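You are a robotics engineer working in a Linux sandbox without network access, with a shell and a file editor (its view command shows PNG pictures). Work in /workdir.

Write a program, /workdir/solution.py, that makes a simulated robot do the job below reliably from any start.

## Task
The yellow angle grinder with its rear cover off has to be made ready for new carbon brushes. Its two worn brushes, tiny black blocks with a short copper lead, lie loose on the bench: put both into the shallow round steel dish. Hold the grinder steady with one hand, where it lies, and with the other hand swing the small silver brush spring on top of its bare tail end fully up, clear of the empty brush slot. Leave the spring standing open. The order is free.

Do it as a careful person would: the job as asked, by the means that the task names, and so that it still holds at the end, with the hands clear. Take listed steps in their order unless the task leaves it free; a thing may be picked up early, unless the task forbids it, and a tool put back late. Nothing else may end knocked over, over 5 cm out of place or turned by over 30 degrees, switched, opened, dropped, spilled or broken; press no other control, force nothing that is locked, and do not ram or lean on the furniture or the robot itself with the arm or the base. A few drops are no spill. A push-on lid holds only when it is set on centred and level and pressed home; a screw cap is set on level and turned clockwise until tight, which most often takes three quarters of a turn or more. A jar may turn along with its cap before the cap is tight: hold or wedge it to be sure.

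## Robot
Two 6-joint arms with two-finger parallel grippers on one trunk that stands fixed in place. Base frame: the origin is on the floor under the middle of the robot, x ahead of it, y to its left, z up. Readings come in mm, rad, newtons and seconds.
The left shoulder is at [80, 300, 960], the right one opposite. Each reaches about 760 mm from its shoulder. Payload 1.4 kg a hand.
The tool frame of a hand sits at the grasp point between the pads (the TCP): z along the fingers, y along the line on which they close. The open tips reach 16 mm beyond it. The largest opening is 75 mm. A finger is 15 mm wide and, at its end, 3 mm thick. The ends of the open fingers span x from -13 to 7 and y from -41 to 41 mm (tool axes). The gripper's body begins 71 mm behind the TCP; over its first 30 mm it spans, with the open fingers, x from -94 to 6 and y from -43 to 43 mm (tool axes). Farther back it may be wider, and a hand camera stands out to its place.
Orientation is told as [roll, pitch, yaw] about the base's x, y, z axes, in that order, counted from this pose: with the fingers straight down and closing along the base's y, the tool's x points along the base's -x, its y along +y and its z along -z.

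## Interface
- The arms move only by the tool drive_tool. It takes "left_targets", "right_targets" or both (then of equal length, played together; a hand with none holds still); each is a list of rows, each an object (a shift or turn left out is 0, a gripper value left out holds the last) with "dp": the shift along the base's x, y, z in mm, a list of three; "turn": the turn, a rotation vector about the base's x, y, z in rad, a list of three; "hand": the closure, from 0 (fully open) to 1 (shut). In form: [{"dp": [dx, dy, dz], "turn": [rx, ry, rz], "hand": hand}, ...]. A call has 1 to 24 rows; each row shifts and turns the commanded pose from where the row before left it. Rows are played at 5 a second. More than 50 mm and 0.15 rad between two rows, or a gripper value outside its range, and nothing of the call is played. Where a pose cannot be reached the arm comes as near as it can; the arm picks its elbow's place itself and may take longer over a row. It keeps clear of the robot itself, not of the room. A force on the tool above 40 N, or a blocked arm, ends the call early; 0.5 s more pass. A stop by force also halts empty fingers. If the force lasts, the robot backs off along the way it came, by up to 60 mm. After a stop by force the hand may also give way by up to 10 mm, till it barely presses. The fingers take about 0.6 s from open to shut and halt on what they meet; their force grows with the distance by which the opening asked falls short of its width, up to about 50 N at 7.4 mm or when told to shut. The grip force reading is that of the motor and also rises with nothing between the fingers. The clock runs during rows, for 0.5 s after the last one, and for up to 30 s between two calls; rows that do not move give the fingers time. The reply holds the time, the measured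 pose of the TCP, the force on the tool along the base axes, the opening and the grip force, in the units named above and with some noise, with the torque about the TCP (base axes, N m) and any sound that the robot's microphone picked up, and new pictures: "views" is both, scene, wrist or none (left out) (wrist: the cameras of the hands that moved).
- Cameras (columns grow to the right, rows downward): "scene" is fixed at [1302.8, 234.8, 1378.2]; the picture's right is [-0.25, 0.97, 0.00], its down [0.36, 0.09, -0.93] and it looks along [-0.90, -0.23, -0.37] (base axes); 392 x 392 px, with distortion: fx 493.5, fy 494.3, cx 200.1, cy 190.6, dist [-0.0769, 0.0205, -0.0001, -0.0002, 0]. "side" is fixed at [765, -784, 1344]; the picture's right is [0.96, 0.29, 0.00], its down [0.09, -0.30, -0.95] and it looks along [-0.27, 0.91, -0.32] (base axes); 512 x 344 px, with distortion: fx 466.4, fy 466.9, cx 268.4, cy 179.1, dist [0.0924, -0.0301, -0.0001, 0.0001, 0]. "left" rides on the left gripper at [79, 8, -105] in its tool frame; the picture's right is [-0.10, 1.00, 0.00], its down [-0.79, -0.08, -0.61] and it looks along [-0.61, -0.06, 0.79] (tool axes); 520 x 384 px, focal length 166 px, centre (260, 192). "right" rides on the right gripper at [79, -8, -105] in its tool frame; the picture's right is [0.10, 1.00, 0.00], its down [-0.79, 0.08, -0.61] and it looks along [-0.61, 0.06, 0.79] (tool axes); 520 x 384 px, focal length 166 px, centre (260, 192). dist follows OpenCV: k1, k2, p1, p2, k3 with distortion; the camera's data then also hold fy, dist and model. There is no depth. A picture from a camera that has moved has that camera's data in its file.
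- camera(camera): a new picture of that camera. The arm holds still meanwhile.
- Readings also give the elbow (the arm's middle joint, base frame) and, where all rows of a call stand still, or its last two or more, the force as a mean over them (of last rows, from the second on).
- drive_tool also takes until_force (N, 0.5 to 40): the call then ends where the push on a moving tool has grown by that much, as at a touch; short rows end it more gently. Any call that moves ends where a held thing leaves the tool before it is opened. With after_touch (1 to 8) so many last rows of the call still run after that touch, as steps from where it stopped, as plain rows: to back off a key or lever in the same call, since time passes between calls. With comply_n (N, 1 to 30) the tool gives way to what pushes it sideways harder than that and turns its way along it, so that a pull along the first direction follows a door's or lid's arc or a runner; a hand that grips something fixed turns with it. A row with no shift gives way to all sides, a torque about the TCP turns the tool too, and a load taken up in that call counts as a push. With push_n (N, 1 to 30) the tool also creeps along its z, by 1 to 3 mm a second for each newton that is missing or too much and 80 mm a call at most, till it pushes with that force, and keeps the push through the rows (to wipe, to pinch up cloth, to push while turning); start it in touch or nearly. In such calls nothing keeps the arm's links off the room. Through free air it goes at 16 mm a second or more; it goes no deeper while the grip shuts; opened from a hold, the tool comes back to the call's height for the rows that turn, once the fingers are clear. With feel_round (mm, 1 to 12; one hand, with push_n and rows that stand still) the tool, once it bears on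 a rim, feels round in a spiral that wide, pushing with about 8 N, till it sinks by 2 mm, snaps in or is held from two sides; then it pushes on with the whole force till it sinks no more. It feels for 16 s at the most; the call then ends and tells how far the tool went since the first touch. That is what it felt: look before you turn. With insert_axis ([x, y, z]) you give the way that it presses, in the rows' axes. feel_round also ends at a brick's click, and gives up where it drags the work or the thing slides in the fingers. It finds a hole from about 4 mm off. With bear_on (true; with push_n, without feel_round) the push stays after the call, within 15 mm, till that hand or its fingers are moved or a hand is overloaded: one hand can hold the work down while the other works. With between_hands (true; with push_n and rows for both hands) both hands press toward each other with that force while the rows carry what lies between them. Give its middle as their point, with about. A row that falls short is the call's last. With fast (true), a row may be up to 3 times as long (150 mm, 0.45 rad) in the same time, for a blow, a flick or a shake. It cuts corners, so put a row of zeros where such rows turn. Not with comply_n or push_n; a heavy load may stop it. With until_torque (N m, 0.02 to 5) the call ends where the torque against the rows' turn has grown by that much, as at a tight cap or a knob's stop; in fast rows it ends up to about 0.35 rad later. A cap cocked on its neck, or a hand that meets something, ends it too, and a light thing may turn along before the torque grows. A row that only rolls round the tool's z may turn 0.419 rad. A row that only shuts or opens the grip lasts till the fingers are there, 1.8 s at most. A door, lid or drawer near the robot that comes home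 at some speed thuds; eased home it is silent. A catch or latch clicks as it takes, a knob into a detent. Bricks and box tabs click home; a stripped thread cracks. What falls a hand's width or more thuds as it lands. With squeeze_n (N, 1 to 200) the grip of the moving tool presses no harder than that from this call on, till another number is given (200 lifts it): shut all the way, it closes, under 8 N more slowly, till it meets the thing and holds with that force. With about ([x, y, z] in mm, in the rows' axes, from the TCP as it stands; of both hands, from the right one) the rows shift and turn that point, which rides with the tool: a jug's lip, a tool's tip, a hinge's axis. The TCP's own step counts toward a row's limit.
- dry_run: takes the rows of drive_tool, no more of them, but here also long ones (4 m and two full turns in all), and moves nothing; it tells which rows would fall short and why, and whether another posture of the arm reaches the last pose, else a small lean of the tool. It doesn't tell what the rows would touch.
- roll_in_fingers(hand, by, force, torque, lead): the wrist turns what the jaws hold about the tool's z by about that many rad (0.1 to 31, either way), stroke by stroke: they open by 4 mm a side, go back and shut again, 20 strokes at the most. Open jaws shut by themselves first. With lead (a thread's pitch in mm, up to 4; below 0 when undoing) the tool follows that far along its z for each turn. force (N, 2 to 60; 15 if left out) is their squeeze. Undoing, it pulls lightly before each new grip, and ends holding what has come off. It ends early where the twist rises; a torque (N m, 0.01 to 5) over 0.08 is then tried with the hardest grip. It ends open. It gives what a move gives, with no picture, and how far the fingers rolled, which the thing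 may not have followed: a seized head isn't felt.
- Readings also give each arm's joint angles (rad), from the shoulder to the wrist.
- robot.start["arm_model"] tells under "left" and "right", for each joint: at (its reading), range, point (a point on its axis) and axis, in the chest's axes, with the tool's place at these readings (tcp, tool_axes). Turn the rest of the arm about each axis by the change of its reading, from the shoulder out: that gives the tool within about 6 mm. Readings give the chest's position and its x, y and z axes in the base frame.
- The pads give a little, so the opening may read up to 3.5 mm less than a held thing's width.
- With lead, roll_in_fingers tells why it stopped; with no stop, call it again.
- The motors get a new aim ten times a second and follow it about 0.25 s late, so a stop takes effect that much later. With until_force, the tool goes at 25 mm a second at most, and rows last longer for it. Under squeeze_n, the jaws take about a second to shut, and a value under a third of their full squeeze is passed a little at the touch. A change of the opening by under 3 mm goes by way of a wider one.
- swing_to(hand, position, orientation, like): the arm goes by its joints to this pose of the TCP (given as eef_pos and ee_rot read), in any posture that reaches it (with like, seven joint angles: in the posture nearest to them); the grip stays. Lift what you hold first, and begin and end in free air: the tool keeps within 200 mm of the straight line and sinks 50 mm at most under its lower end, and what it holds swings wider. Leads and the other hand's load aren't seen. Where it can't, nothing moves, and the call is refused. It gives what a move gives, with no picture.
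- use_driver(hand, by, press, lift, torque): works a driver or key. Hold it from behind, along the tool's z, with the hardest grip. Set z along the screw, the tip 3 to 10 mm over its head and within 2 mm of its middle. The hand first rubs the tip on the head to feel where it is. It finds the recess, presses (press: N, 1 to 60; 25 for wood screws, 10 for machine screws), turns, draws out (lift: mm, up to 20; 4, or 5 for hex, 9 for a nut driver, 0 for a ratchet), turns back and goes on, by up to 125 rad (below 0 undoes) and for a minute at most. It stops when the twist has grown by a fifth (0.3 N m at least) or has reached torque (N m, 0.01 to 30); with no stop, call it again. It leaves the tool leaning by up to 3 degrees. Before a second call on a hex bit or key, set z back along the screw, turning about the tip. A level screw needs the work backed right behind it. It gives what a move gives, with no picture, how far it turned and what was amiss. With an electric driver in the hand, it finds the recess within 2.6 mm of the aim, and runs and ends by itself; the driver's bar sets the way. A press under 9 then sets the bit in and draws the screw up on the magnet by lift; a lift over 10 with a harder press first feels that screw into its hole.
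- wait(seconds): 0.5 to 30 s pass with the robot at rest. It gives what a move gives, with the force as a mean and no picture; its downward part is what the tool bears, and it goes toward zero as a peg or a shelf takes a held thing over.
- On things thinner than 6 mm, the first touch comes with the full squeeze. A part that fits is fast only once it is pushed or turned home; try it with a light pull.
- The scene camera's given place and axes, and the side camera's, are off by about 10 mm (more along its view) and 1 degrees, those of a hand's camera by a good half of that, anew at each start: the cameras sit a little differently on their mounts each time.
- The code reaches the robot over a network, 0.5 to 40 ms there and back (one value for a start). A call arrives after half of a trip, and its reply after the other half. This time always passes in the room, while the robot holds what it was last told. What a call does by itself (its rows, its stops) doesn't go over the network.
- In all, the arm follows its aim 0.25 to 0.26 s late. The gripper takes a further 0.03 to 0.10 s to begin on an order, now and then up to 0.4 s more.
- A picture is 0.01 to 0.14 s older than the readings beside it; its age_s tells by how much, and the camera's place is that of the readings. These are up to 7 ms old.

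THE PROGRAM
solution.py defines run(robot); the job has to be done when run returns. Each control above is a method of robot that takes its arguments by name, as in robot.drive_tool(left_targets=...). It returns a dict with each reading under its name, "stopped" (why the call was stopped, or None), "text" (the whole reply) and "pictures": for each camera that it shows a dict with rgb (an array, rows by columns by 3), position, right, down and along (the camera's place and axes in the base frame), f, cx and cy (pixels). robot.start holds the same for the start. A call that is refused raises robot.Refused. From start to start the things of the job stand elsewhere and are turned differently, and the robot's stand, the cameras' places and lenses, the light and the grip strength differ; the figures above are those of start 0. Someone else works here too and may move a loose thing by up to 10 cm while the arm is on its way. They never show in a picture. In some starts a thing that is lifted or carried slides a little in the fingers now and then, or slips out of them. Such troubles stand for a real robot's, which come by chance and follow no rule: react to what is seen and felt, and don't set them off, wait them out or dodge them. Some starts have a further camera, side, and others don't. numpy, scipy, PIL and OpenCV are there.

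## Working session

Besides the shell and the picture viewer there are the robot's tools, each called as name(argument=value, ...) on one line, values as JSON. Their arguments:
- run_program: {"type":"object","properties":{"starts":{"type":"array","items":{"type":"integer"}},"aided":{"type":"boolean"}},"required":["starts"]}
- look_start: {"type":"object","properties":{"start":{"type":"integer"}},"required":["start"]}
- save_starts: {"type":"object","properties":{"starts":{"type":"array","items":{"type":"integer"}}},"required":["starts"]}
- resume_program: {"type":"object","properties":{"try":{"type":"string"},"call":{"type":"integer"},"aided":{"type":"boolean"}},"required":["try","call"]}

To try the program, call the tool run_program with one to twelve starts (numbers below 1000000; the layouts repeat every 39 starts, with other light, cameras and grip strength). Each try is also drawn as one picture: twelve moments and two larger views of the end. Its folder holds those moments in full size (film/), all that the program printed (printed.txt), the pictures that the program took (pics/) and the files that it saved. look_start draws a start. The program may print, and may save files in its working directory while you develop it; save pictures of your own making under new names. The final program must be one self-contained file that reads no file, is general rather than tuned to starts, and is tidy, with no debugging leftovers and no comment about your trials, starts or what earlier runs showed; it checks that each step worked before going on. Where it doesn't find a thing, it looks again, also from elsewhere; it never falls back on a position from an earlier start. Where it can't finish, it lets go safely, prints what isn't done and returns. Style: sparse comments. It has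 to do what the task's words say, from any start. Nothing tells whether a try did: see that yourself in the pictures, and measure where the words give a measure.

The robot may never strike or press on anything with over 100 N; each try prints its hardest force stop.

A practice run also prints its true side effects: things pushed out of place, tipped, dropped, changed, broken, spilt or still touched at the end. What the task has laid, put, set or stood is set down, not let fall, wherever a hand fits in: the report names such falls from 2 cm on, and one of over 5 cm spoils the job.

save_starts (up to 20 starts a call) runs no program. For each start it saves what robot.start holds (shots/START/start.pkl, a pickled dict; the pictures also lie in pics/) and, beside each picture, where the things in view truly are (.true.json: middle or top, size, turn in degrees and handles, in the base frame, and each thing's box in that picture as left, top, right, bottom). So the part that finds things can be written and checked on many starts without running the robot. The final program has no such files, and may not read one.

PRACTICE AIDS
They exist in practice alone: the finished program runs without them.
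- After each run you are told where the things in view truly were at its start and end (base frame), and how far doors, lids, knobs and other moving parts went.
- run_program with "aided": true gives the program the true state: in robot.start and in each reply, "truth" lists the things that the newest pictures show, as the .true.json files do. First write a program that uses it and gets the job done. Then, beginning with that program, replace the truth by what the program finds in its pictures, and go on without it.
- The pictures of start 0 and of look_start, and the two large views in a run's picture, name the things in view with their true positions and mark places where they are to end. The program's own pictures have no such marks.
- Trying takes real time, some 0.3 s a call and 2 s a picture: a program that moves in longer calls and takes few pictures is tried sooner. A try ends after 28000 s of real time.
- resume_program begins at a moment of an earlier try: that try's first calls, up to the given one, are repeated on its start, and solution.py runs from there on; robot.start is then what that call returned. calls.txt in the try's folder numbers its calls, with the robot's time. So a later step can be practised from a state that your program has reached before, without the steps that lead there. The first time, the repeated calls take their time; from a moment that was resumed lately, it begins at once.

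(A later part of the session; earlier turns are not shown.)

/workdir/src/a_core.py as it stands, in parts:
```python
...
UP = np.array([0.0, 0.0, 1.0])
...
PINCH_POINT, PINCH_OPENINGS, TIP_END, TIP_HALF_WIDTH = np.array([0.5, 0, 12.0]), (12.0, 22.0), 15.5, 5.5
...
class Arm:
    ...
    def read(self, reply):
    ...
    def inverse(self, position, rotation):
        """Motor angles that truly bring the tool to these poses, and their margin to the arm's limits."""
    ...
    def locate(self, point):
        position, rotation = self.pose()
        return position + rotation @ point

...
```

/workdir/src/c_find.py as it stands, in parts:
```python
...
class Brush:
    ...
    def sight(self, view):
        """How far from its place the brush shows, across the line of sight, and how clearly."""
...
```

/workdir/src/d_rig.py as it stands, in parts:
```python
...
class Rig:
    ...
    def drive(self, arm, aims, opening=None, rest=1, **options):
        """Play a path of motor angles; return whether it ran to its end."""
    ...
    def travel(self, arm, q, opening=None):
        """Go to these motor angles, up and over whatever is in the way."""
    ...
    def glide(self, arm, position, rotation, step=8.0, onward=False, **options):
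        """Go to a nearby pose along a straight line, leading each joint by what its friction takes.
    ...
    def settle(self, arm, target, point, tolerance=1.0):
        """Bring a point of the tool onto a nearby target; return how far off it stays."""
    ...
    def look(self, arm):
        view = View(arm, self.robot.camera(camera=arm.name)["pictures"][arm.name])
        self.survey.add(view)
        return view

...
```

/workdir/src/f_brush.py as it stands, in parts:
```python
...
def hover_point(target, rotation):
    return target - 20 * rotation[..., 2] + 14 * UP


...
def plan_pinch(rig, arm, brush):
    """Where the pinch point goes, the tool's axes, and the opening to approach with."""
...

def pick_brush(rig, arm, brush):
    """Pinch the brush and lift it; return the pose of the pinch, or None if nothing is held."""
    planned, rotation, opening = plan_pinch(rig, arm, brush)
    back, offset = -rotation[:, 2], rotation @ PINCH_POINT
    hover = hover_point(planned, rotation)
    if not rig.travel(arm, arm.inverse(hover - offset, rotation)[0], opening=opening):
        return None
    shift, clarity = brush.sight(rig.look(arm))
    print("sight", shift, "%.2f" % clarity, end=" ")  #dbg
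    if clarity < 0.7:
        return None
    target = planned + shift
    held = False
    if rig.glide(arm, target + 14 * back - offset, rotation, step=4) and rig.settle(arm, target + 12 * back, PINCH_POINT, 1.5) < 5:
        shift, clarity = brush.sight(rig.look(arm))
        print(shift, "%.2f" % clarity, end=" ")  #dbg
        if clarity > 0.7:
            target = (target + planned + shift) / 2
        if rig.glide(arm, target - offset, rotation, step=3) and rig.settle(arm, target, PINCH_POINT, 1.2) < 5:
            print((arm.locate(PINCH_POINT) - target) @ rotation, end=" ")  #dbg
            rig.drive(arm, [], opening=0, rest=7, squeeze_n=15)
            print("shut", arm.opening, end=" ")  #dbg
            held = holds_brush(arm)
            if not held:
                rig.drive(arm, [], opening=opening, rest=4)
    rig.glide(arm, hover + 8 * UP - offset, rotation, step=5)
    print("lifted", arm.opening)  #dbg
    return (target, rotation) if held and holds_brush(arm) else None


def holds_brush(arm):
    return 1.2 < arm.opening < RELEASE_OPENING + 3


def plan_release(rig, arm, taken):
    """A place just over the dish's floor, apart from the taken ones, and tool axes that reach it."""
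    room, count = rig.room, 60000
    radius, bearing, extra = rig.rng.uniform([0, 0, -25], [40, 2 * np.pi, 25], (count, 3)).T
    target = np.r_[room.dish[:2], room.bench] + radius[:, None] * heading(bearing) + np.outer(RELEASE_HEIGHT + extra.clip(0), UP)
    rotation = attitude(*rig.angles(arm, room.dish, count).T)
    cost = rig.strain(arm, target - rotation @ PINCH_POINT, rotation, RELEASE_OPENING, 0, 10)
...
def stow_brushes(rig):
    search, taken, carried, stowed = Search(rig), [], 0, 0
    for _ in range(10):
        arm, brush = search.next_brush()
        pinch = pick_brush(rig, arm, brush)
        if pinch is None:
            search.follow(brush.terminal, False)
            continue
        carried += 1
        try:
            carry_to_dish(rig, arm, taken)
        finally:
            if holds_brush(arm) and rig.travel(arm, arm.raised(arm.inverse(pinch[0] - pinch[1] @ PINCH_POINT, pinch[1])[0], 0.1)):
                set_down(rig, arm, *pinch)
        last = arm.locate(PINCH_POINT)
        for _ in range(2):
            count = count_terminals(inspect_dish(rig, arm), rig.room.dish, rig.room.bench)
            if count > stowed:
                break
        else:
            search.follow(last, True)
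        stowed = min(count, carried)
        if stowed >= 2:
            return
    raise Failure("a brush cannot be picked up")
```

```bash
cd /workdir && cat src/e_map.py src/g_spring.py src/h_run.py dev/build.py dev/hooks.py
```

```text
# ----------------------------------------------------------- mapping the room

def raise_hands(rig):
    """Bring both hands up from in front of the bench."""
    for arm in rig.arms:
        x, y, z = arm.position
        for place, lean in (([x, y, 980], 0.1), ([x, y, 1030], 0.3), ([x + 30, y, 1120], 0.8)):
            if place[2] > z and not rig.sweep(arm, arm.inverse(np.array(place), attitude(0, lean))[0], rest=0):
                raise Failure("the %s arm is blocked" % arm.name)


def look_round(rig, further):
    for arm, side in ((rig.left, -1), (rig.right, 1)):
        for bearing, reach, height, swing, lean, roll in LOOKS:
            place = np.r_[arm.points[0][:2], height] + reach * heading(side * (bearing + further))
            q, margin = arm.inverse(place, attitude(side * (bearing + further + swing), lean, side * roll))
            if margin > 0 and rig.sweep(arm, q, rest=2):
                rig.look(arm)
                arm.home = q


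def measure_bench(survey):
    """Calibrate the arms and return the height of the bench."""
    corners = (350, -450), (850, 450)
    survey.solve(12, 10)
    for arm in survey.arms:
        survey.sight_fingers(arm)
    survey.solve(2)
    height = fit_bench(survey.views, Area(*corners, 3), np.arange(840.0, 1000, 4))[0]
    height, slope = fit_bench(survey.views, Area(*corners, 2), height + np.arange(-14, 15, 2))
    survey.level(slope)
    survey.solve()
    return fit_bench(survey.views, Area(*corners, 2), height + np.arange(-14, 15, 2))[0]


def map_room(rig):
    raise_hands(rig)
    views = rig.survey.views
    for further in (0, -0.25, 0.15):
        look_round(rig, further)
        try:
            bench = measure_bench(rig.survey)
        except Failure:
            continue
        dish, dish_fit = find_dish(views, Area(*WORKSPACE, 2), bench)
        grinder, grinder_fit = find_grinder(views, Area(*WORKSPACE, 5), bench)
        print("map", bench, dish, dish_fit, grinder, grinder_fit)  #dbg
        if dish_fit > 0.35 and grinder_fit > 0.3:
            rig.room = Room(views, bench, dish, grinder)
            return
    raise Failure("the dish and the grinder are not both to be seen")
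# ---------------------------------------------------------------- the spring

def plan_hold(rig, arm, grinder):
    """A pose of the open hand astride the gear head, with its camera toward the tail."""
    along, about = grid(np.arange(0, 0.75, 0.05), np.arange(-0.6, 0.61, 0.03)).T
    tilt = Rotation.from_euler("YX", np.c_[about, -along]).as_matrix()
    rotation = grinder_axes(grinder[3]) @ tilt @ attitude(np.pi / 2, 0)
    position = np.broadcast_to(on_grinder(grinder, [HEAD_GRIP])[0], (len(along), 3))
    margin = np.minimum(arm.inverse(position, rotation)[1], arm.inverse(position - 45 * rotation[..., 2], rotation)[1])
    gaps = np.minimum(*rig.clearances(arm, position, rotation, MAX_OPENING))[:, FINGER_SPHERES:].min(1)
    cost = np.abs(about) + 0.3 * np.abs(along - 0.4) - 2 * np.minimum(margin, 0.1)
    cost[(margin < 0.02) | (gaps < 8)] = np.inf
    if np.isinf(cost.min()):
        raise Failure("the gear head is out of reach")
    return position[0], rotation[cost.argmin()]


def sight_grinder(rig, arm):
    """The grinder's pose as this arm sees its body; it is sought anew if it is not where it was."""
    room = rig.room
    for distances, extent in (((110, 260), 55), ((200, 380), 120)):
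        views = rig.inspect(arm, on_grinder(room.grinder, [[-5, 80, 0]])[0], 3, distances, extent, steepness=0.9)
        if len(views) < 2:
            continue
        pose, fit = climb(lambda poses: body_score(views, poses, 2.5), room.grinder, [4, 4, 1, 0.04])
        print("body", pose - room.grinder, "%.2f" % fit)  #dbg
        if fit > 0.35 and np.linalg.norm(pose - room.grinder) < 12:
            return pose
        pose, fit = find_grinder(views, Area(room.grinder - 280, room.grinder + 280, 5), room.bench)
        print("body anew", pose - room.grinder, "%.2f" % fit)  #dbg
        if fit > 0.35:
            room.grinder = pose
            return pose
    raise Failure("the grinder is not to be seen")


def hold_grinder(rig, arm):
    """Grip the gear head where it lies."""
    for _ in range(3):
        rig.drive(arm, [], opening=MAX_OPENING, rest=3)
        grinder = sight_grinder(rig, arm)
        position, rotation = plan_hold(rig, arm, grinder)
        above = position - 50 * rotation[:, 2]
        if not rig.travel(arm, arm.inverse(above, rotation)[0]):
            continue
        rig.settle(arm, above, np.zeros(3), 1.5)
        fit = body_score([rig.look(arm)], grinder[None], 6)[0]
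        print("above %.2f" % fit, end=" ")  #dbg
        if fit < 0.15:
            continue
        if rig.glide(arm, position, rotation) and rig.settle(arm, position, np.zeros(3), 2) < 8:
            rig.drive(arm, [], opening=0, rest=7, squeeze_n=20)
            print("hold", arm.pose()[0] - position, arm.force, arm.opening, rig.reply[arm.name + "_finger_force"])  #dbg
            if holds_grinder(arm):
                return
        let_go(rig, arm)
    raise Failure("the gear head cannot be gripped")


def holds_grinder(arm):
    return 40 < arm.opening < MAX_OPENING - 4


def let_go(rig, arm):
    rig.drive(arm, [], opening=MAX_OPENING, rest=5)
    position, rotation = arm.pose()
    rig.glide(arm, position - 50 * rotation[:, 2], rotation)


def plan_push(rig, arm, grinder):
    """Tool axes that lay one fingertip's edge flat across the spring's way, and the middle of that edge."""
    bearing, lean, side = grid(np.arange(0.2, 0.7, 0.05), np.arange(0.1, 1.2, 0.05), [-1, 1]).T
    rotation = grinder_axes(grinder[3]) @ attitude(bearing, lean, side * np.pi / 2) @ turn([0, 0.09, 0])
    edge = np.outer(side, [0, -PUSH_OPENING / 2, 0]) + [0, 0, 14.8]
    cost = lean + 1.5 * bearing
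    for point in on_grinder(grinder, [[-12, -10, 15], [12, -9, 0]]):
        position = point - np.einsum("nij,nj->ni", rotation, edge)
        q, margin = arm.inverse(position, rotation)
        gaps = np.minimum(*rig.clearances(arm, position, rotation, PUSH_OPENING))[:, FINGER_SPHERES:].min(1)
        cost[(margin < 0.04) | (q[:, 2] < 0.7) | (gaps < 6)] = np.inf
    if np.isinf(cost.min()):
        raise Failure("the spring is out of reach")
    print("push %.2f %.2f" % (bearing[cost.argmin()], lean[cost.argmin()]), side[cost.argmin()], gaps[cost.argmin()].round(), end=" ")  #dbg
    return rotation[cost.argmin()], edge[cost.argmin()]


def push_spring(rig, arm, angle, height, beyond):
    """Sweep a fingertip over the brush holder at this height, against the spring's tab."""
    room = rig.room
    rotation, edge = plan_push(rig, arm, room.grinder)

    def at(*point):
        return on_grinder(room.grinder, [point])[0]

    def approach(*point, **options):
        rig.glide(arm, at(*point) - rotation @ edge, rotation, **options)

    if not rig.travel(arm, arm.inverse(at(-10, -24, 22) - rotation @ edge, rotation)[0], opening=PUSH_OPENING):
        return False
    view = rig.look(arm)
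    pose, fit = climb(lambda poses: tail_score([view], poses, TAIL_PATCHES), room.grinder, [2, 2, 0, 0], 7, 200)
    print("sight", pose - room.grinder, "%.2f" % fit, end=" ")  #dbg
    if fit < 0.55:
        return False
    room.grinder = pose

    level = height + FINGERTIP_THICKNESS * abs(rotation[2, 1])
    start, end = SPRING_LENGTH * np.cos(SPRING_SHUT + angle) - 4.5, PUSH_END + beyond
    approach(start, -10, 14)
    approach(start, -10, level + 1, step=4)
    rig.settle(arm, at(start, -10, level), edge)
    print("level %.1f" % level, end=" ")  #dbg
    farthest, stalled = -np.inf, 0
    for _ in range(60):
        x, y, z = (arm.locate(edge) - room.grinder[:3]) @ grinder_axes(room.grinder[3])
        TRACE('%.1f,%.1f,%.1f' % (x, y, z))  #dbg
        if x > end or stalled > 3:
            break
        ahead = 0 if abs(z - level) > 1.2 else min(2, end + 1 - x)
        farthest, stalled = (x, 0) if x > farthest + 0.4 else (farthest, stalled + (ahead > 0))
        if not rig.nudge(arm, at(x + ahead, np.interp(x, [0, 6], [-9.7, -8.5]), level) - arm.locate(edge), edge):
            break
    print("end %.1f,%.1f,%.1f after" % (x, y, z), _)  #dbg
    approach(x - 1, y, 30)
    return True


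def watch_spring(rig, arm):
    """Place the grinder by close looks at its tail; return the spring's angle, or 0 if that is unclear."""
    room = rig.room
    for doubt in (4, 6, 9):
        views = rig.inspect(arm, on_grinder(room.grinder, [[-4, -8, 0]])[0], 3, (60, 200), 25, bias=(0, -0.4, 0.3))
        if len(views) > 1:
            pose, fit = fit_tail(views, room.grinder, doubt)
            print("watch", pose - room.grinder, "%.2f" % fit, "%.0f %.2f" % tuple(np.array(spring_angle(views, pose)) * [57.3, 1]))  #dbg
            KEEP(views, pose, fit)  #dbg
            if fit > 0.7:
                room.grinder = pose
                angle, clarity = spring_angle(views, pose)
                return angle if clarity > 0.2 else 0
        room.grinder = sight_grinder(rig, arm)
    raise Failure("the brush holder is not to be seen")


def swing_spring(rig, arm, holder):
    """Push from high up first, since a finger too low would catch on the holder."""
    angle, height, beyond = 0, 0.8, 0.0
    for _ in range(8):
        if not holds_grinder(holder):
            return
        pushed = push_spring(rig, arm, angle if angle > 0.3 else 0, height, beyond)
        before, angle = angle, watch_spring(rig, arm)
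        if pushed and angle > SPRING_OPEN:
            return
        if pushed and angle - before < 0.3:
            height = max(height - 1.2, -3)
        elif pushed:
            height, beyond = height - 0.6, beyond + 1


def open_spring(rig):
    head = on_grinder(rig.room.grinder, [HEAD_GRIP])[0]
    arm = rig.take_arm(lambda a: a.reach(rig.room.grinder[:3]) - a.reach(head))
    holder = rig.other(arm)
    watch_spring(rig, arm)
    for _ in range(2):
        rig.park(arm)
        hold_grinder(rig, holder)
        MARK("held")  #dbg
        try:
            swing_spring(rig, arm, holder)
        finally:
            let_go(rig, holder)
        rig.park(holder)
        if watch_spring(rig, arm) > SPRING_OPEN:
            return
    raise Failure("it does not follow the finger")
# ------------------------------------------------------------------- the job

def withdraw(rig):
    for arm in rig.arms:
        rig.park(arm)


def run(robot):
    rig = Rig(robot)
    MARK("start", rig)  #dbg
    for step, undone in ((map_room, "the brushes and the spring are untouched"),
                         (stow_brushes, "the brushes are not both in the dish"),
                         (open_spring, "the spring does not stand fully open"),
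                         (withdraw, "the hands are not both back at rest")):
        try:
            step(rig)
        except (Failure, robot.Refused) as reason:
            print("Not done: %s (%s)." % (undone, reason))
            if rig.room is None:
                return
        MARK(step.__name__)  #dbg
import sys,glob,re
src='\n\n'.join(open(f).read().rstrip('\n')+'\n' for f in sorted(glob.glob('/workdir/src/*.py')))
if sys.argv[1]=='final': src=''.join(l for l in src.splitlines(True) if not l.rstrip().endswith('#dbg'))
else: src+=open('/workdir/dev/hooks.py').read()
if len(sys.argv)>2: src+=open(sys.argv[2]).read()
compile(src,'s','exec');open('/workdir/solution.py','w').write(src);print(src.count('\n'),'lines')


# ---- development hooks
import pickle as _pk, copy as _copy
np.set_printoptions(precision=1, suppress=True, linewidth=200)
class _Rec:
    def __init__(s, robot):
        s.r = robot; s.start = robot.start; s.Refused = robot.Refused; s.log = [robot.start]; s.calls = [None]
    def __getattr__(s, n):
        f = getattr(s.r, n)
        def g(**kw):
            r = f(**kw); s.log.append(r); s.calls.append((n, kw))
            if r["stopped"] or "out of reach" in r["text"]: print("[call %d: %s]" % (len(s.log) - 1, r["stopped"] or "reach"), end=" ")
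            return r
        return g
_D = {"keep": [], "trace": []}
def _plain(o):
    if isinstance(o, (Arm, View, Area, Survey, Room, Rig)):
        if id(o) not in _D["memo"]:
            d = _D["memo"][id(o)] = {"__class__": type(o).__name__}
            d.update({k: _plain(v) for k, v in o.__dict__.items() if k not in ("robot", "sift", "yellow", "contrast", "foreign", "light", "reply")})
        return _D["memo"][id(o)]
    if type(o) in (list, tuple): return type(o)(_plain(x) for x in o)
    return o
def _dump(o, name):
    _D["memo"] = {}
    _pk.dump(_plain(o), open(name, "wb"))
def KEEP(*a): _D["keep"].append(a)
def TRACE(t): _D["trace"].append("%d:%s" % (len(_D["rig"].robot.log) - 1, t))
def MARK(name, rig=None):
    if rig: _D["rig"] = rig; return
    print("<%s call %d>" % (name, len(_D["rig"].robot.log) - 1))
    if name != "withdraw" and name != "open_spring": _dump(_D["rig"], name + ".pkl")
def _finish(rec):
    _dump([_D["rig"], _D["keep"], _D["trace"]], "end.pkl")
    _pk.dump(([{k: v for k, v in r.items() if k != "pictures"} for r in rec.log], rec.calls), open("log.pkl", "wb"))
_run = run
def run(robot):
    rec = _Rec(robot)
    try: _run(rec)
    finally: _finish(rec)
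def _load(name, robot=None):
    memo = {}
    def back(o):
        if isinstance(o, dict) and "__class__" in o:
            if id(o) not in memo:
                x = memo[id(o)] = object.__new__(globals()[o["__class__"]])
                x.__dict__.update({k: back(v) for k, v in o.items() if k != "__class__"})
                if isinstance(x, Arm): x.way = np.zeros(6)
                if isinstance(x, View): x.light = np.log(x.rgb.astype(np.float32).mean(2) + 10)
                if isinstance(x, Survey): x.sift = Survey(x.arms).sift
                if isinstance(x, Rig): x.robot = robot; _D["rig"] = x
            return memo[id(o)]
        if type(o) in (list, tuple): return type(o)(back(x) for x in o)
        return o
    return back(_pk.load(open(name, "rb")))
def _resume(run, call, robot, name="stow_brushes"):
    rig = _load("/workdir/runs/%s/%s.pkl" % (run, name), robot)
    log, calls = _pk.load(open("/workdir/runs/%s/log.pkl" % run, "rb"))
    for arm in rig.arms:
        arm.read(log[0]); P, R = arm.forward(arm.q)[:2]
        for r, (n, kw) in zip(log[1:call + 1], calls[1:]):
            if n != "drive_tool": continue
            arm.read(r)
            for row in kw.get(arm.name + "_targets", []): P, R = P + row["dp"], turn(row.get("turn", [0, 0, 0])) @ R
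            if arm.name + "_targets" in kw and (r["stopped"] or "out of reach" in r["text"]): P, R = arm.forward(arm.q)[:2]
        aim = arm.q.copy()
        for _ in range(8):
            p, r, pts, ax = arm.forward(aim)
            J = np.vstack([np.cross(ax, p - pts).T, ax.T * 300]); aim = aim + np.linalg.solve(J.T @ J + np.eye(6), J.T @ np.r_[P - p, 300 * turn_vector(R @ r.T)])
        arm.aim = arm.home if np.abs(aim - arm.home).max() < 1e-3 else aim
    return rig
```

```bash
cd /workdir && ls runs | tail -30; grep -h -A1 "pinch cost" runs/02[89]*/printed.txt runs/03[34]*/printed.txt | cut -c1-170
```

```text
026_start14
027_start12
028_start40
028_start41
029_start42
029_start43
029_start46
029_start48
029_start49
029_start52
030_start52
031_start52
032_start52
033_start51
033_start60
033_start77
033_start91
034_start132
034_start138
034_start143
034_start146
034_start151
035_start143
036_start143
037_start138
038_start138
039_start143
040_start143
041_start143
042_start143
pinch cost 0.35 lean 0.74 tilt 0.43 enter 0.0 close 3.7 bend 0.84 gap 24.4 [ 1.2  0.  -0.8]
sight [-0.4 -0.4  0. ] 0.38 [-2.8  2.8 -1. ] shut 6.1 lifted 6.1
--
pinch cost 0.30 lean 0.86 tilt -0.39 enter 0.0 close 0.3 bend 0.62 gap 22.9 [-0.4 -0.  -1.8]
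sight [1.6 2.4 0. ] 0.59 [ 0.6 -0.  -0.5] shut 4.1 lifted 4.1
--
pinch cost 0.28 lean 0.68 tilt 0.41 enter 0.0 close 2.8 bend 0.77 gap 23.3 [ 0.4  0.  -1.2]
sight [0.4 0.  0. ] 0.43 [-2.1  1.2 -1.8] shut 5.8 lifted 5.8
--
pinch cost 0.16 lean 0.73 tilt 0.25 enter 0.0 close 2.0 bend 0.84 gap 23.5 [ 0.7 -0.  -0.9]
sight [-0.8  0.4  0. ] 0.61 [-1.1  2.5 -0.6] shut 5.2 lifted 4.3
--
pinch cost 1.48 lean 0.81 tilt 0.17 enter 15.8 close 38.3 bend 0.71 gap 14.3 [ 1.8 -0.  -0.7]
sight [-2.8  0.   0. ] 0.35 [-6.6  4.5 -3.9] shut 0.1 lifted 14.9
--
pinch cost 0.06 lean 0.82 tilt -0.05 enter 0.0 close 0.0 bend 0.95 gap 16.7 [-0.2  0.  -1.9]
sight [-3.6 -5.6  0. ] 0.02 
--
pinch cost 1.41 lean 0.77 tilt -0.04 enter 35.2 close 77.1 bend 0.91 gap 16.3 [ 0.7 -0.  -0.8]
sight [-0.4 -0.8  0. ] 0.46 [-11.5   3.2  -4.7] shut 0.1 lifted 14.7
--
pinch cost 1.23 lean 0.71 tilt 0.10 enter 19.3 close 35.8 bend 0.73 gap 20.2 [ 0.8 -0.2 -0.5]
sight [-1.2  0.   0. ] 0.54 [-9.3  2.  -4.8] shut 0.0 lifted 15.1
--
pinch cost 2.06 lean 0.78 tilt 0.17 enter 134.3 close 167.0 bend 0.94 gap 18.4 [ 1.9 -0.2 -0.8]
sight [ 0.  -1.2  0. ] 0.44 [-8.6  3.5 -3.2] shut 0.1 lifted 14.9
--
pinch cost 1.79 lean 0.44 tilt -0.42 enter 30.9 close 53.5 bend 0.80 gap 19.1 [-0.9  0.5  0.4]
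sight [ 0.8 -0.4  0. ] 0.87 [ 0.6 -3.1 -2.9] shut 0.2 lifted 15.2
--
pinch cost 1.78 lean 0.70 tilt 0.06 enter 107.1 close 75.1 bend 0.88 gap 17.0 [ 0.2  0.  -0.1]
sight [0.8 1.2 0. ] 0.56 [-4.8  1.3 -3.9] shut 0.4 lifted 15.3
--
pinch cost 1.78 lean 0.76 tilt 0.13 enter 83.2 close 67.3 bend 0.87 gap 19.0 [ 1.  -0.1 -0.4]
sight [-0.4  0.8  0. ] 0.50 [-1.4  0.  -3.8] shut 0.0 lifted 14.6
--
pinch cost 0.15 lean 0.32 tilt -0.32 enter 0.0 close 1.2 bend 1.05 gap 56.5 [ 0.4  0.  -0.8]
sight [ 0.  -0.4  0. ] 0.80 [-0.4 -1.  -1.1] shut 4.2 lifted 4.2
--
pinch cost 0.01 lean 0.80 tilt -0.11 enter 0.0 close 0.1 bend 1.03 gap 25.9 [-0.2  0.  -1.6]
sight [0. 0. 0.] 0.38 [-1.  -0.9 -1.4] shut 4.2 lifted 4.2
--
pinch cost 0.37 lean 0.69 tilt 0.44 enter 0.2 close 4.4 bend 0.80 gap 23.6 [ 0.7  0.  -1.2]
sight [0. 0. 0.] 0.43 [ 0.7 -3.2  0.4] shut 6.2 lifted 6.2
--
pinch cost 0.00 lean 0.69 tilt 0.00 enter 0.0 close 0.0 bend 1.10 gap 20.7 [ 0.1 -0.  -1.4]
sight [2.  0.4 0. ] 0.53 [1.8 0.4 0.9] shut 4.3 lifted 4.3
--
pinch cost 0.37 lean 0.81 tilt -0.44 enter 0.1 close 6.0 bend 0.95 gap 21.9 [-0.1 -0.  -0.5]
sight [0.8 5.6 0. ] 0.41 [ 3.1  3.8 -4. ] shut 5.3 lifted 5.3
--
pinch cost 0.12 lean 0.61 tilt -0.04 enter 0.0 close 2.6 bend 1.04 gap 43.4 [-0.1 -0.  -0.6]
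sight [ 1.6 -0.4  0. ] 0.48 [-2.   0.4  0.8] shut 4.0 lifted 4.0
--
pinch cost 0.46 lean 0.50 tilt -0.47 enter 0.0 close 14.7 bend 0.95 gap 35.7 [-0.3 -0.  -0.5]
sight [ 0.4 -0.8  0. ] 0.69 [-1.6  2.5 -0.7] shut 6.6 lifted 6.6
--
pinch cost 0.11 lean 0.72 tilt -0.24 enter 0.0 close 0.3 bend 0.89 gap 19.9 [ 0.9  0.  -0.6]
sight [-0.8 -0.4  0. ] 0.51 [ 0.9 -0.6 -1.5] shut 4.2 lifted 4.2
--
pinch cost 0.13 lean 0.15 tilt 0.15 enter 0.0 close 2.3 bend 0.98 gap 58.3 [ 0.4  0.  -0.9]
sight [-0.4  0.8  0. ] 0.65 [-0.4  0.2  0.7] shut 4.4 lifted 4.2
--
pinch cost 0.02 lean 0.67 tilt -0.12 enter 0.0 close 0.0 bend 0.97 gap 25.7 [-0.4 -0.  -1.5]
sight [0.4 2.  0. ] 0.50 [-1.  -1.8 -2.5] shut 4.0 lifted 4.0
--
pinch cost 0.82 lean 0.89 tilt 0.66 enter 0.6 close 14.9 bend 0.66 gap 17.7 [ 0.4 -0.1 -0.7]
sight [ 3.6 -0.4  0. ] 0.43 [-0.7 -1.3 -0.1] shut 6.6 lifted 6.5
--
pinch cost 0.75 lean 0.97 tilt -0.66 enter 0.1 close 4.2 bend 0.68 gap 15.7 [ 1.4 -0.  -1.9]
sight [1.2 1.2 0. ] 0.52 [ 2.   0.4 -0.4] shut 3.5 lifted 3.5
--
pinch cost 0.00 lean 0.69 tilt -0.00 open 22 bend 1.12 gap 17.4 [-1.5 -0.  -4.5] others 1
sight [-0.  -0.4  0.9] 1.34 [-0.8 -0.4  0. ] 1.12 [ 1.6  2.1 -1.1] [-0.6  0.9  0.6] shut 4.8 lifted 4.8
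--
pinch cost 0.03 lean 0.64 tilt -0.03 open 22 bend 1.36 gap 19.1 [ 2.5  0.1 -0.2] others 1672
sight [-0.   1.2  1.6] 1.88 [-0.   1.2  2. ] 1.86 [-0.4  0.5 -0.2] [-0.4  0.5 -0.2] shut 5.9 lifted 5.9
--
pinch cost 0.03 lean 0.80 tilt 0.56 open 13 bend 0.83 gap 15.8 [ 1.3 -0.  -1.4] others 7
sight [-0.3 -0.5 -0.1] 1.47 [ 0.1 -0.   0.4] 1.46 [ 2.4  1.2 -1.3] [ 0.8 -0.8  0.2] shut 6.1 lifted 6.1
--
pinch cost 1.25 lean 0.92 tilt 0.18 open 12 bend 0.54 gap 4.2 [-2.8 -0.5 10.5] others 4642
sight [ 0.2 -2.8  1.3] 3.49 [-0.3 -3.8 -1.6] 2.38 [-2.8 -1.2 -0.5] [ 0.1  0.9 -0.1] shut 0.9 
--
pinch cost 1.50 lean 0.69 tilt -0.60 open 13 bend 0.50 gap 11.6 [20.1 10.4  5.4] others 5673
sight [1.8 0.  0.8] 3.58 [call 168: stopped in row 2 (left hand): the arm was blocked (hand on something outside); the commanded pose is now the measured one] [-0.3 -0.3 
--
pinch cost 0.03 lean 0.57 tilt 0.54 open 16 bend 0.88 gap 16.2 [ 1.2  0.  -1.7] others 11
sight [-0.6  0.9 -0.8] 1.65 [-0.9  0.8 -1.1] 1.63 [-1.6  0.3 -2.2] [-1.   0.2  0.4] shut 5.0 lifted 5.0
--
pinch cost 0.28 lean 1.07 tilt -0.58 open 12 bend 0.60 gap 11.5 [5.4 0.2 2.6] others 648
sight [-0.2  0.2 -0.2] 1.26 [ 0.1 -0.2 -0.2] 1.10 [-5.3 -2.8 -2.4] [ 0.5 -1.7 -0.5] shut 0.2 
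--
pinch cost 0.21 lean 1.06 tilt 0.87 open 12 bend 0.65 gap 15.4 [4.5 0.3 1.8] others 422
sight [-0.4  0.  -0.7] 1.52 [-0.1  0.6 -0.4] 1.17 [-0.3  1.9 -0.7] [ 0.5  1.1 -0.1] shut 3.6 lifted 3.6
--
pinch cost 0.03 lean 0.97 tilt -0.52 open 18 bend 0.73 gap 15.5 [ 1.6 -0.2 -1.2] others 2
sight [0.2 0.6 1.8] 1.83 [-0.1  0.4  1.3] 1.75 [ 0.3 -0.8 -0.8] [ 0.3 -0.8 -0.8] shut 4.1 lifted 4.1
--
pinch cost 0.03 lean 1.02 tilt -0.63 open 13 bend 0.78 gap 15.8 [ 0.3  0.2 -2.4] others 0
sight [-0.2  0.2  0.2] 1.73 [-0.5  0.2  0.1] 1.71 [ 1.2 -1.  -0.6] [ 0.5 -0.2 -0.4] shut 3.3 lifted 3.3
--
pinch cost 0.01 lean 0.56 tilt -0.37 open 19 bend 0.87 gap 16.5 [-2.3  0.1 -2.7] others 1
sight [0.2 1.9 0.6] 1.24 [-0.8  1.4  0.4] 1.53 [-0.7 -0.5 -0.1] shut 6.6 lifted 6.7
--
pinch cost 0.02 lean 0.95 tilt -0.56 open 13 bend 0.81 gap 15.5 [ 0.6 -0.1 -2. ] others 4
sight [-0.2  0.3  0.2] 1.24 [-0.3  0.2 -0. ] 1.25 [ 0.5 -0.1  0.1] shut 6.8 lifted 6.8
--
pinch cost 0.02 lean 0.64 tilt -0.54 open 13 bend 0.80 gap 15.6 [-2.6  0.1 -2.1] others 1
sight [2.  3.1 2.3] 0.59 
--
pinch cost 0.02 lean 0.64 tilt -0.55 open 13 bend 0.82 gap 16.3 [-2.5  0.2 -2.1] others 0
sight [0.3 1.5 0.9] 1.30 [0.6 1.2 0.9] 1.51 [ 0.   0.8 -0.7] shut 6.7 lifted 6.7
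--
pinch cost 0.11 lean 1.12 tilt -0.90 open 15 bend 0.60 gap 10.1 [ 2.1  1.  -0.5] others 3
sight [-0.8  0.3 -0.1] 1.16 lifted 15.3
--
pinch cost 0.09 lean 1.14 tilt -0.90 open 13 bend 0.63 gap 10.4 [ 1.9  0.4 -0.6] others 0
sight [-1.1  0.7  0.4] 1.11 [-1.   0.5  0.3] 1.06 [-2.2  3.7  0.9] shut 0.0 lifted 13.0
--
pinch cost 1.55 lean 1.15 tilt -0.83 open 12 bend 0.47 gap 9.2 [4.8 6.3 2.2] others 1
sight [-0.4  0.6  0.8] 1.35 [ 1.3 -0.5  0.3] 1.26 [ 0.9 -0.6  0. ] shut 0.0 lifted 12.3
--
pinch cost 1.54 lean 1.14 tilt -0.82 open 12 bend 0.49 gap 9.4 [6.  5.5 3.3] others 2
sight [ 0.  -0.2 -0.5] 1.29 [ 0.4 -0.2 -0.2] 1.44 [ 0.5 -0.5 -0.3] shut 0.3 lifted 12.1
--
pinch cost 1.53 lean 1.15 tilt -0.82 open 12 bend 0.49 gap 9.2 [5.8 5.6 3.1] others 0
sight [-0.2  0.1  0. ] 1.33 [ 0.6 -0.3 -0.2] 1.45 [ 0.6 -0.8  0.5] shut 0.0 lifted 12.0
--
pinch cost 1.26 lean 1.16 tilt -0.85 open 12 bend 0.49 gap 7.9 [4.4 4.1 2. ] others 2
sight [0.  0.1 0.2] 1.45 [ 1.7 -0.7  0.2] 1.35 [-0.9 -2.   0.8] [call 284: stopped in row 2 (right hand): the force on the tool passed its limit at 40 N (the readings are
--
pinch cost 1.77 lean 1.22 tilt -0.87 open 12 bend 0.48 gap 5.0 [6.2 6.2 3.5] others 4
sight [ 1.  -0.4  0.2] 1.20 [ 1.1 -0.5 -0.3] 1.22 [-0.4  0.3  0.6] shut 0.0 lifted 11.9
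--
pinch cost 1.79 lean 1.23 tilt -0.88 open 12 bend 0.48 gap 4.0 [4.8 6.5 3.1] others 0
sight [ 0.4 -0.5 -0.7] 1.32 [ 0.8 -0.6 -1.3] 1.17 [-0.9 -0.7  0.4] shut 0.8 lifted 11.7
--
pinch cost 0.01 lean 0.55 tilt -0.29 open 17 bend 0.94 gap 16.8 [-1.9  0.1 -3.3] others 28
sight [-0.   1.1  0.3] 1.14 [-0.7  1.4  0.3] 1.35 [-0.9  0.1 -0.5] shut 4.3 lifted 4.3
--
pinch cost 0.01 lean 0.67 tilt -0.27 open 16 bend 0.84 gap 15.4 [-0.6 -0.  -2.8] others 4
sight [-0.  0. -0.] 1.33 lifted 16.1
--
pinch cost 0.01 lean 0.67 tilt -0.27 open 17 bend 0.83 gap 15.4 [-0.3 -0.1 -3. ] others 4
sight [-0.1  0.5  0.4] 1.31 [-0.   0.5  0.7] 1.35 [-0.4 -0.2  0.1] shut 3.8 lifted 3.8
--
pinch cost 0.01 lean 0.84 tilt -0.31 open 17 bend 0.87 gap 15.7 [ 0.2  0.  -2.6] others 0
sight [-0.6  0.6  0.8] 1.68 [-0.7  0.7  1.8] 1.80 [-0.9 -0.1 -0.5] shut 3.7 lifted 3.7
--
pinch cost 0.03 lean 0.82 tilt 0.65 open 13 bend 0.82 gap 15.9 [-2.1  0.  -2.6] others 2
sight [ 3.3 -7.8  4.9] 0.15 
--
pinch cost 0.03 lean 0.82 tilt 0.64 open 13 bend 0.81 gap 15.6 [-2.8  0.1 -2.3] others 5
sight [0.4 0.5 0.1] 0.05 
--
pinch cost 0.03 lean 0.82 tilt 0.64 open 13 bend 0.81 gap 15.4 [-2.4  0.  -2.6] others 5
sight [ 0.   0.7 -0.2] 0.09 
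--
pinch cost 0.03 lean 0.84 tilt -0.68 open 13 bend 0.87 gap 16.6 [-2.5  0.1 -2.6] others 0
sight [-0.1 -0.7 -0.5] 0.36 
--
pinch cost 0.04 lean 0.83 tilt -0.65 open 15 bend 0.82 gap 15.6 [-3.1 -0.1 -0.8] others 30
sight [ 0.9 -0.2  0.2] 0.31 
--
pinch cost 0.03 lean 0.83 tilt -0.67 open 13 bend 0.84 gap 16.6 [-2.4 -0.  -1.9] others 9
sight [0.3 0.6 0.5] 0.05 
--
pinch cost 0.03 lean 0.81 tilt 0.64 open 13 bend 0.79 gap 17.0 [-2.5 -0.2 -2.3] others 1
sight [-0.1  0.6 -0.2] 1.63 [-0.2  0.2 -0.2] 1.52 [0.2 0.2 0.3] shut 6.6 lifted 6.6
--
pinch cost 0.01 lean 0.70 tilt 0.26 open 22 bend 0.87 gap 15.9 [-0.1  0.1 -2.9] others 4
sight [-0.3 -1.4  0.6] 1.88 [ 0.1 -0.3  0.8] 1.63 [ 1.1 -0.3  0.4] shut 6.3 lifted 6.3
--
pinch cost 0.03 lean 0.91 tilt 0.55 open 16 bend 0.77 gap 15.9 [ 0.7  0.1 -1.9] others 6
sight [-0.5 -1.  -0.3] 1.58 [-0.   0.  -0.2] 1.49 [-0.4 -0.7  0.7] shut 6.5 lifted 6.5
```

```bash
cd /workdir && cat dev/x_rep.py; cat dev/o.py
```

```text
def run(robot):
    rig=_load('/workdir/runs/034_start143/map_room.pkl',robot);arm=rig.right;rng=np.random.default_rng(0)
    np.set_printoptions(precision=1,sign=' ',floatmode='fixed')
    for r,z,ang in ((745,962,(-0.25,1.16,1.75)),(660,952,(0.1,0.9,-1.0)),(580,950,(0.1,0.62,0.5))):
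        az=0.03;T=np.r_[arm.points[0][:2],z]+r*heading(az);R=attitude(az+ang[0],*ang[1:]);P=T-R@PINCH_POINT
        q=arm.inverse(P,R)[0];print('\n',r,np.degrees(q),np.degrees(q-arm.inverse(P-12*R[:,2],R)[0]),rig.clearance(arm,P,R,15).round())
        rig.travel(arm,arm.inverse(P-26*R[:,2]+10*UP,R)[0],opening=15)
        for stations in ((26,12,0),(26,12,6,0),(30,20,12,8,4,0)):
            E=[]
            for k in range(6):
                d=rng.normal(size=3)*3;rig.glide(arm,P+d-30*R[:,2]+12*UP,R)
                for i,b in enumerate(stations):
                    if b<12 and stations[i-1]==12: d=d+rng.normal(size=3)*.7
                    rig.glide(arm,P+d-b*R[:,2],R,step=2 if i else 4,onward=i>1)
                E.append((arm.locate(PINCH_POINT)-T-d)@R)
            print(stations,np.array(E).T)
import sys,glob,pickle,time,json
src='\n\n'.join(open(f).read() for f in sorted(glob.glob('/workdir/src/*.py')))+open('/workdir/dev/hooks.py').read()
exec(compile(src,'sol','exec'))
load=lambda run,name='end':_load(glob.glob('/workdir/runs/%s*/%s.pkl'%(run,name))[0])
def logs(run): return pickle.load(open(glob.glob('/workdir/runs/%s*/log.pkl'%run)[0],'rb'))
def crop(v,c,half=150,n=700,gamma=.7):
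    z=unit(c-v.position);x=unit(np.cross(z,UP));y=np.cross(z,x);t=np.linspace(-half,half,n)
    im=cv2.remap(v.rgb,v.project(c+t[None,:,None]*x+t[:,None,None]*y).astype(np.float32),None,cv2.INTER_CUBIC)[:,:,::-1]
    def pr(Q):
        d=Q-v.position;d=d/(d@z)[:,None]*np.linalg.norm(c-v.position);return (np.c_[d@x,d@y]+half)/(2*half)*n
    return (255*(im/255)**gamma).astype(np.uint8),pr
def sheet(ims,w,name='m1.png'):
    ims=ims+[ims[0]*0]*(-len(ims)%w);cv2.imwrite('/workdir/dev/'+name,np.vstack([np.hstack(ims[k:k+w]) for k in range(0,len(ims),w)]))
def truths(s):
    T={}
    for f in glob.glob('/workdir/shots/%d/pics/*.true.json'%(s%39)):
        d=json.load(open(f));d=d if isinstance(d,list) else d.get('things',d)
        for t in d: T[t['name']]=t
    return T
resume=_resume
```

```bash
cd /workdir && python - <<'E'
import re
p='src/f_brush.py';s=open(p).read()
s=s.replace("return target - 20 * rotation[..., 2] + 14 * UP","return target - 45 * rotation[..., 2] + 4 * UP")
a=s.index("def pick_brush");b=s.index("def holds_brush")
s=s[:a]+'''def pick_brush(rig, arm, brush):
    """Pinch the brush and lift it; return the pose of the pinch, or None if nothing is held."""
    planned, rotation, opening = plan_pinch(rig, arm, brush)
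    back, offset = -rotation[:, 2], rotation @ PINCH_POINT
    hover = hover_point(planned, rotation)
    # A stretched arm jitters when it is corrected, so it advances in strokes that never turn back.
    stretched = back[2] < 0.54

    def advance(point, tolerance, onward=stretched):
        if not rig.glide(arm, point - offset, rotation, step=3, onward=onward):
            return np.inf
        return rig.settle(arm, point, PINCH_POINT, tolerance)

    if not rig.travel(arm, arm.inverse(hover - offset, rotation)[0], opening=opening):
        return None
    shift, clarity = brush.sight(rig.look(arm))
    print("sight", shift, "%.2f" % clarity, end=" ")  #dbg
    target, held = planned + shift * (clarity > 0.7), False
    if advance(target + 28 * back, 5, False) < 8:
        if clarity < 0.7:
            shift, clarity = brush.sight(rig.look(arm))
            print(shift, "%.2f" % clarity, end=" ")  #dbg
            target = planned + shift
        if clarity > 0.7 and advance(target + 12 * back, 4 if stretched else 1.5) < 5:
            shift, clarity = brush.sight(rig.look(arm))
            print(shift, "%.2f" % clarity, (arm.locate(PINCH_POINT) - target - 12 * back) @ rotation, end=" ")  #dbg
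            if clarity > 0.7:
                target += 0.7 * (planned + shift - target)
            if advance(target, 2 if stretched else 1.2) < 2.7:
                print((arm.locate(PINCH_POINT) - target) @ rotation, end=" ")  #dbg
                rig.drive(arm, [], opening=0, rest=7, squeeze_n=15)
                print("shut", arm.opening, end=" ")  #dbg
                held = holds_brush(arm)
                if not held:
                    rig.drive(arm, [], opening=opening, rest=4)
    rig.glide(arm, target + 20 * back + 22 * UP - offset, rotation, step=5)
    print("lifted", arm.opening)  #dbg
    return (target, rotation) if held and holds_brush(arm) else None


'''+s[b:]
s=s.replace("for _ in range(10):\n        arm, brush","for _ in range(14):\n        arm, brush")
open(p,'w').write(s)
p='src/g_spring.py';s=open(p).read()
s=s.replace("if x > end or stalled > 3:","if x > end or stalled > 6:")
open(p,'w').write(s)
E
python dev/build.py dev
```

```text
1632 lines
```

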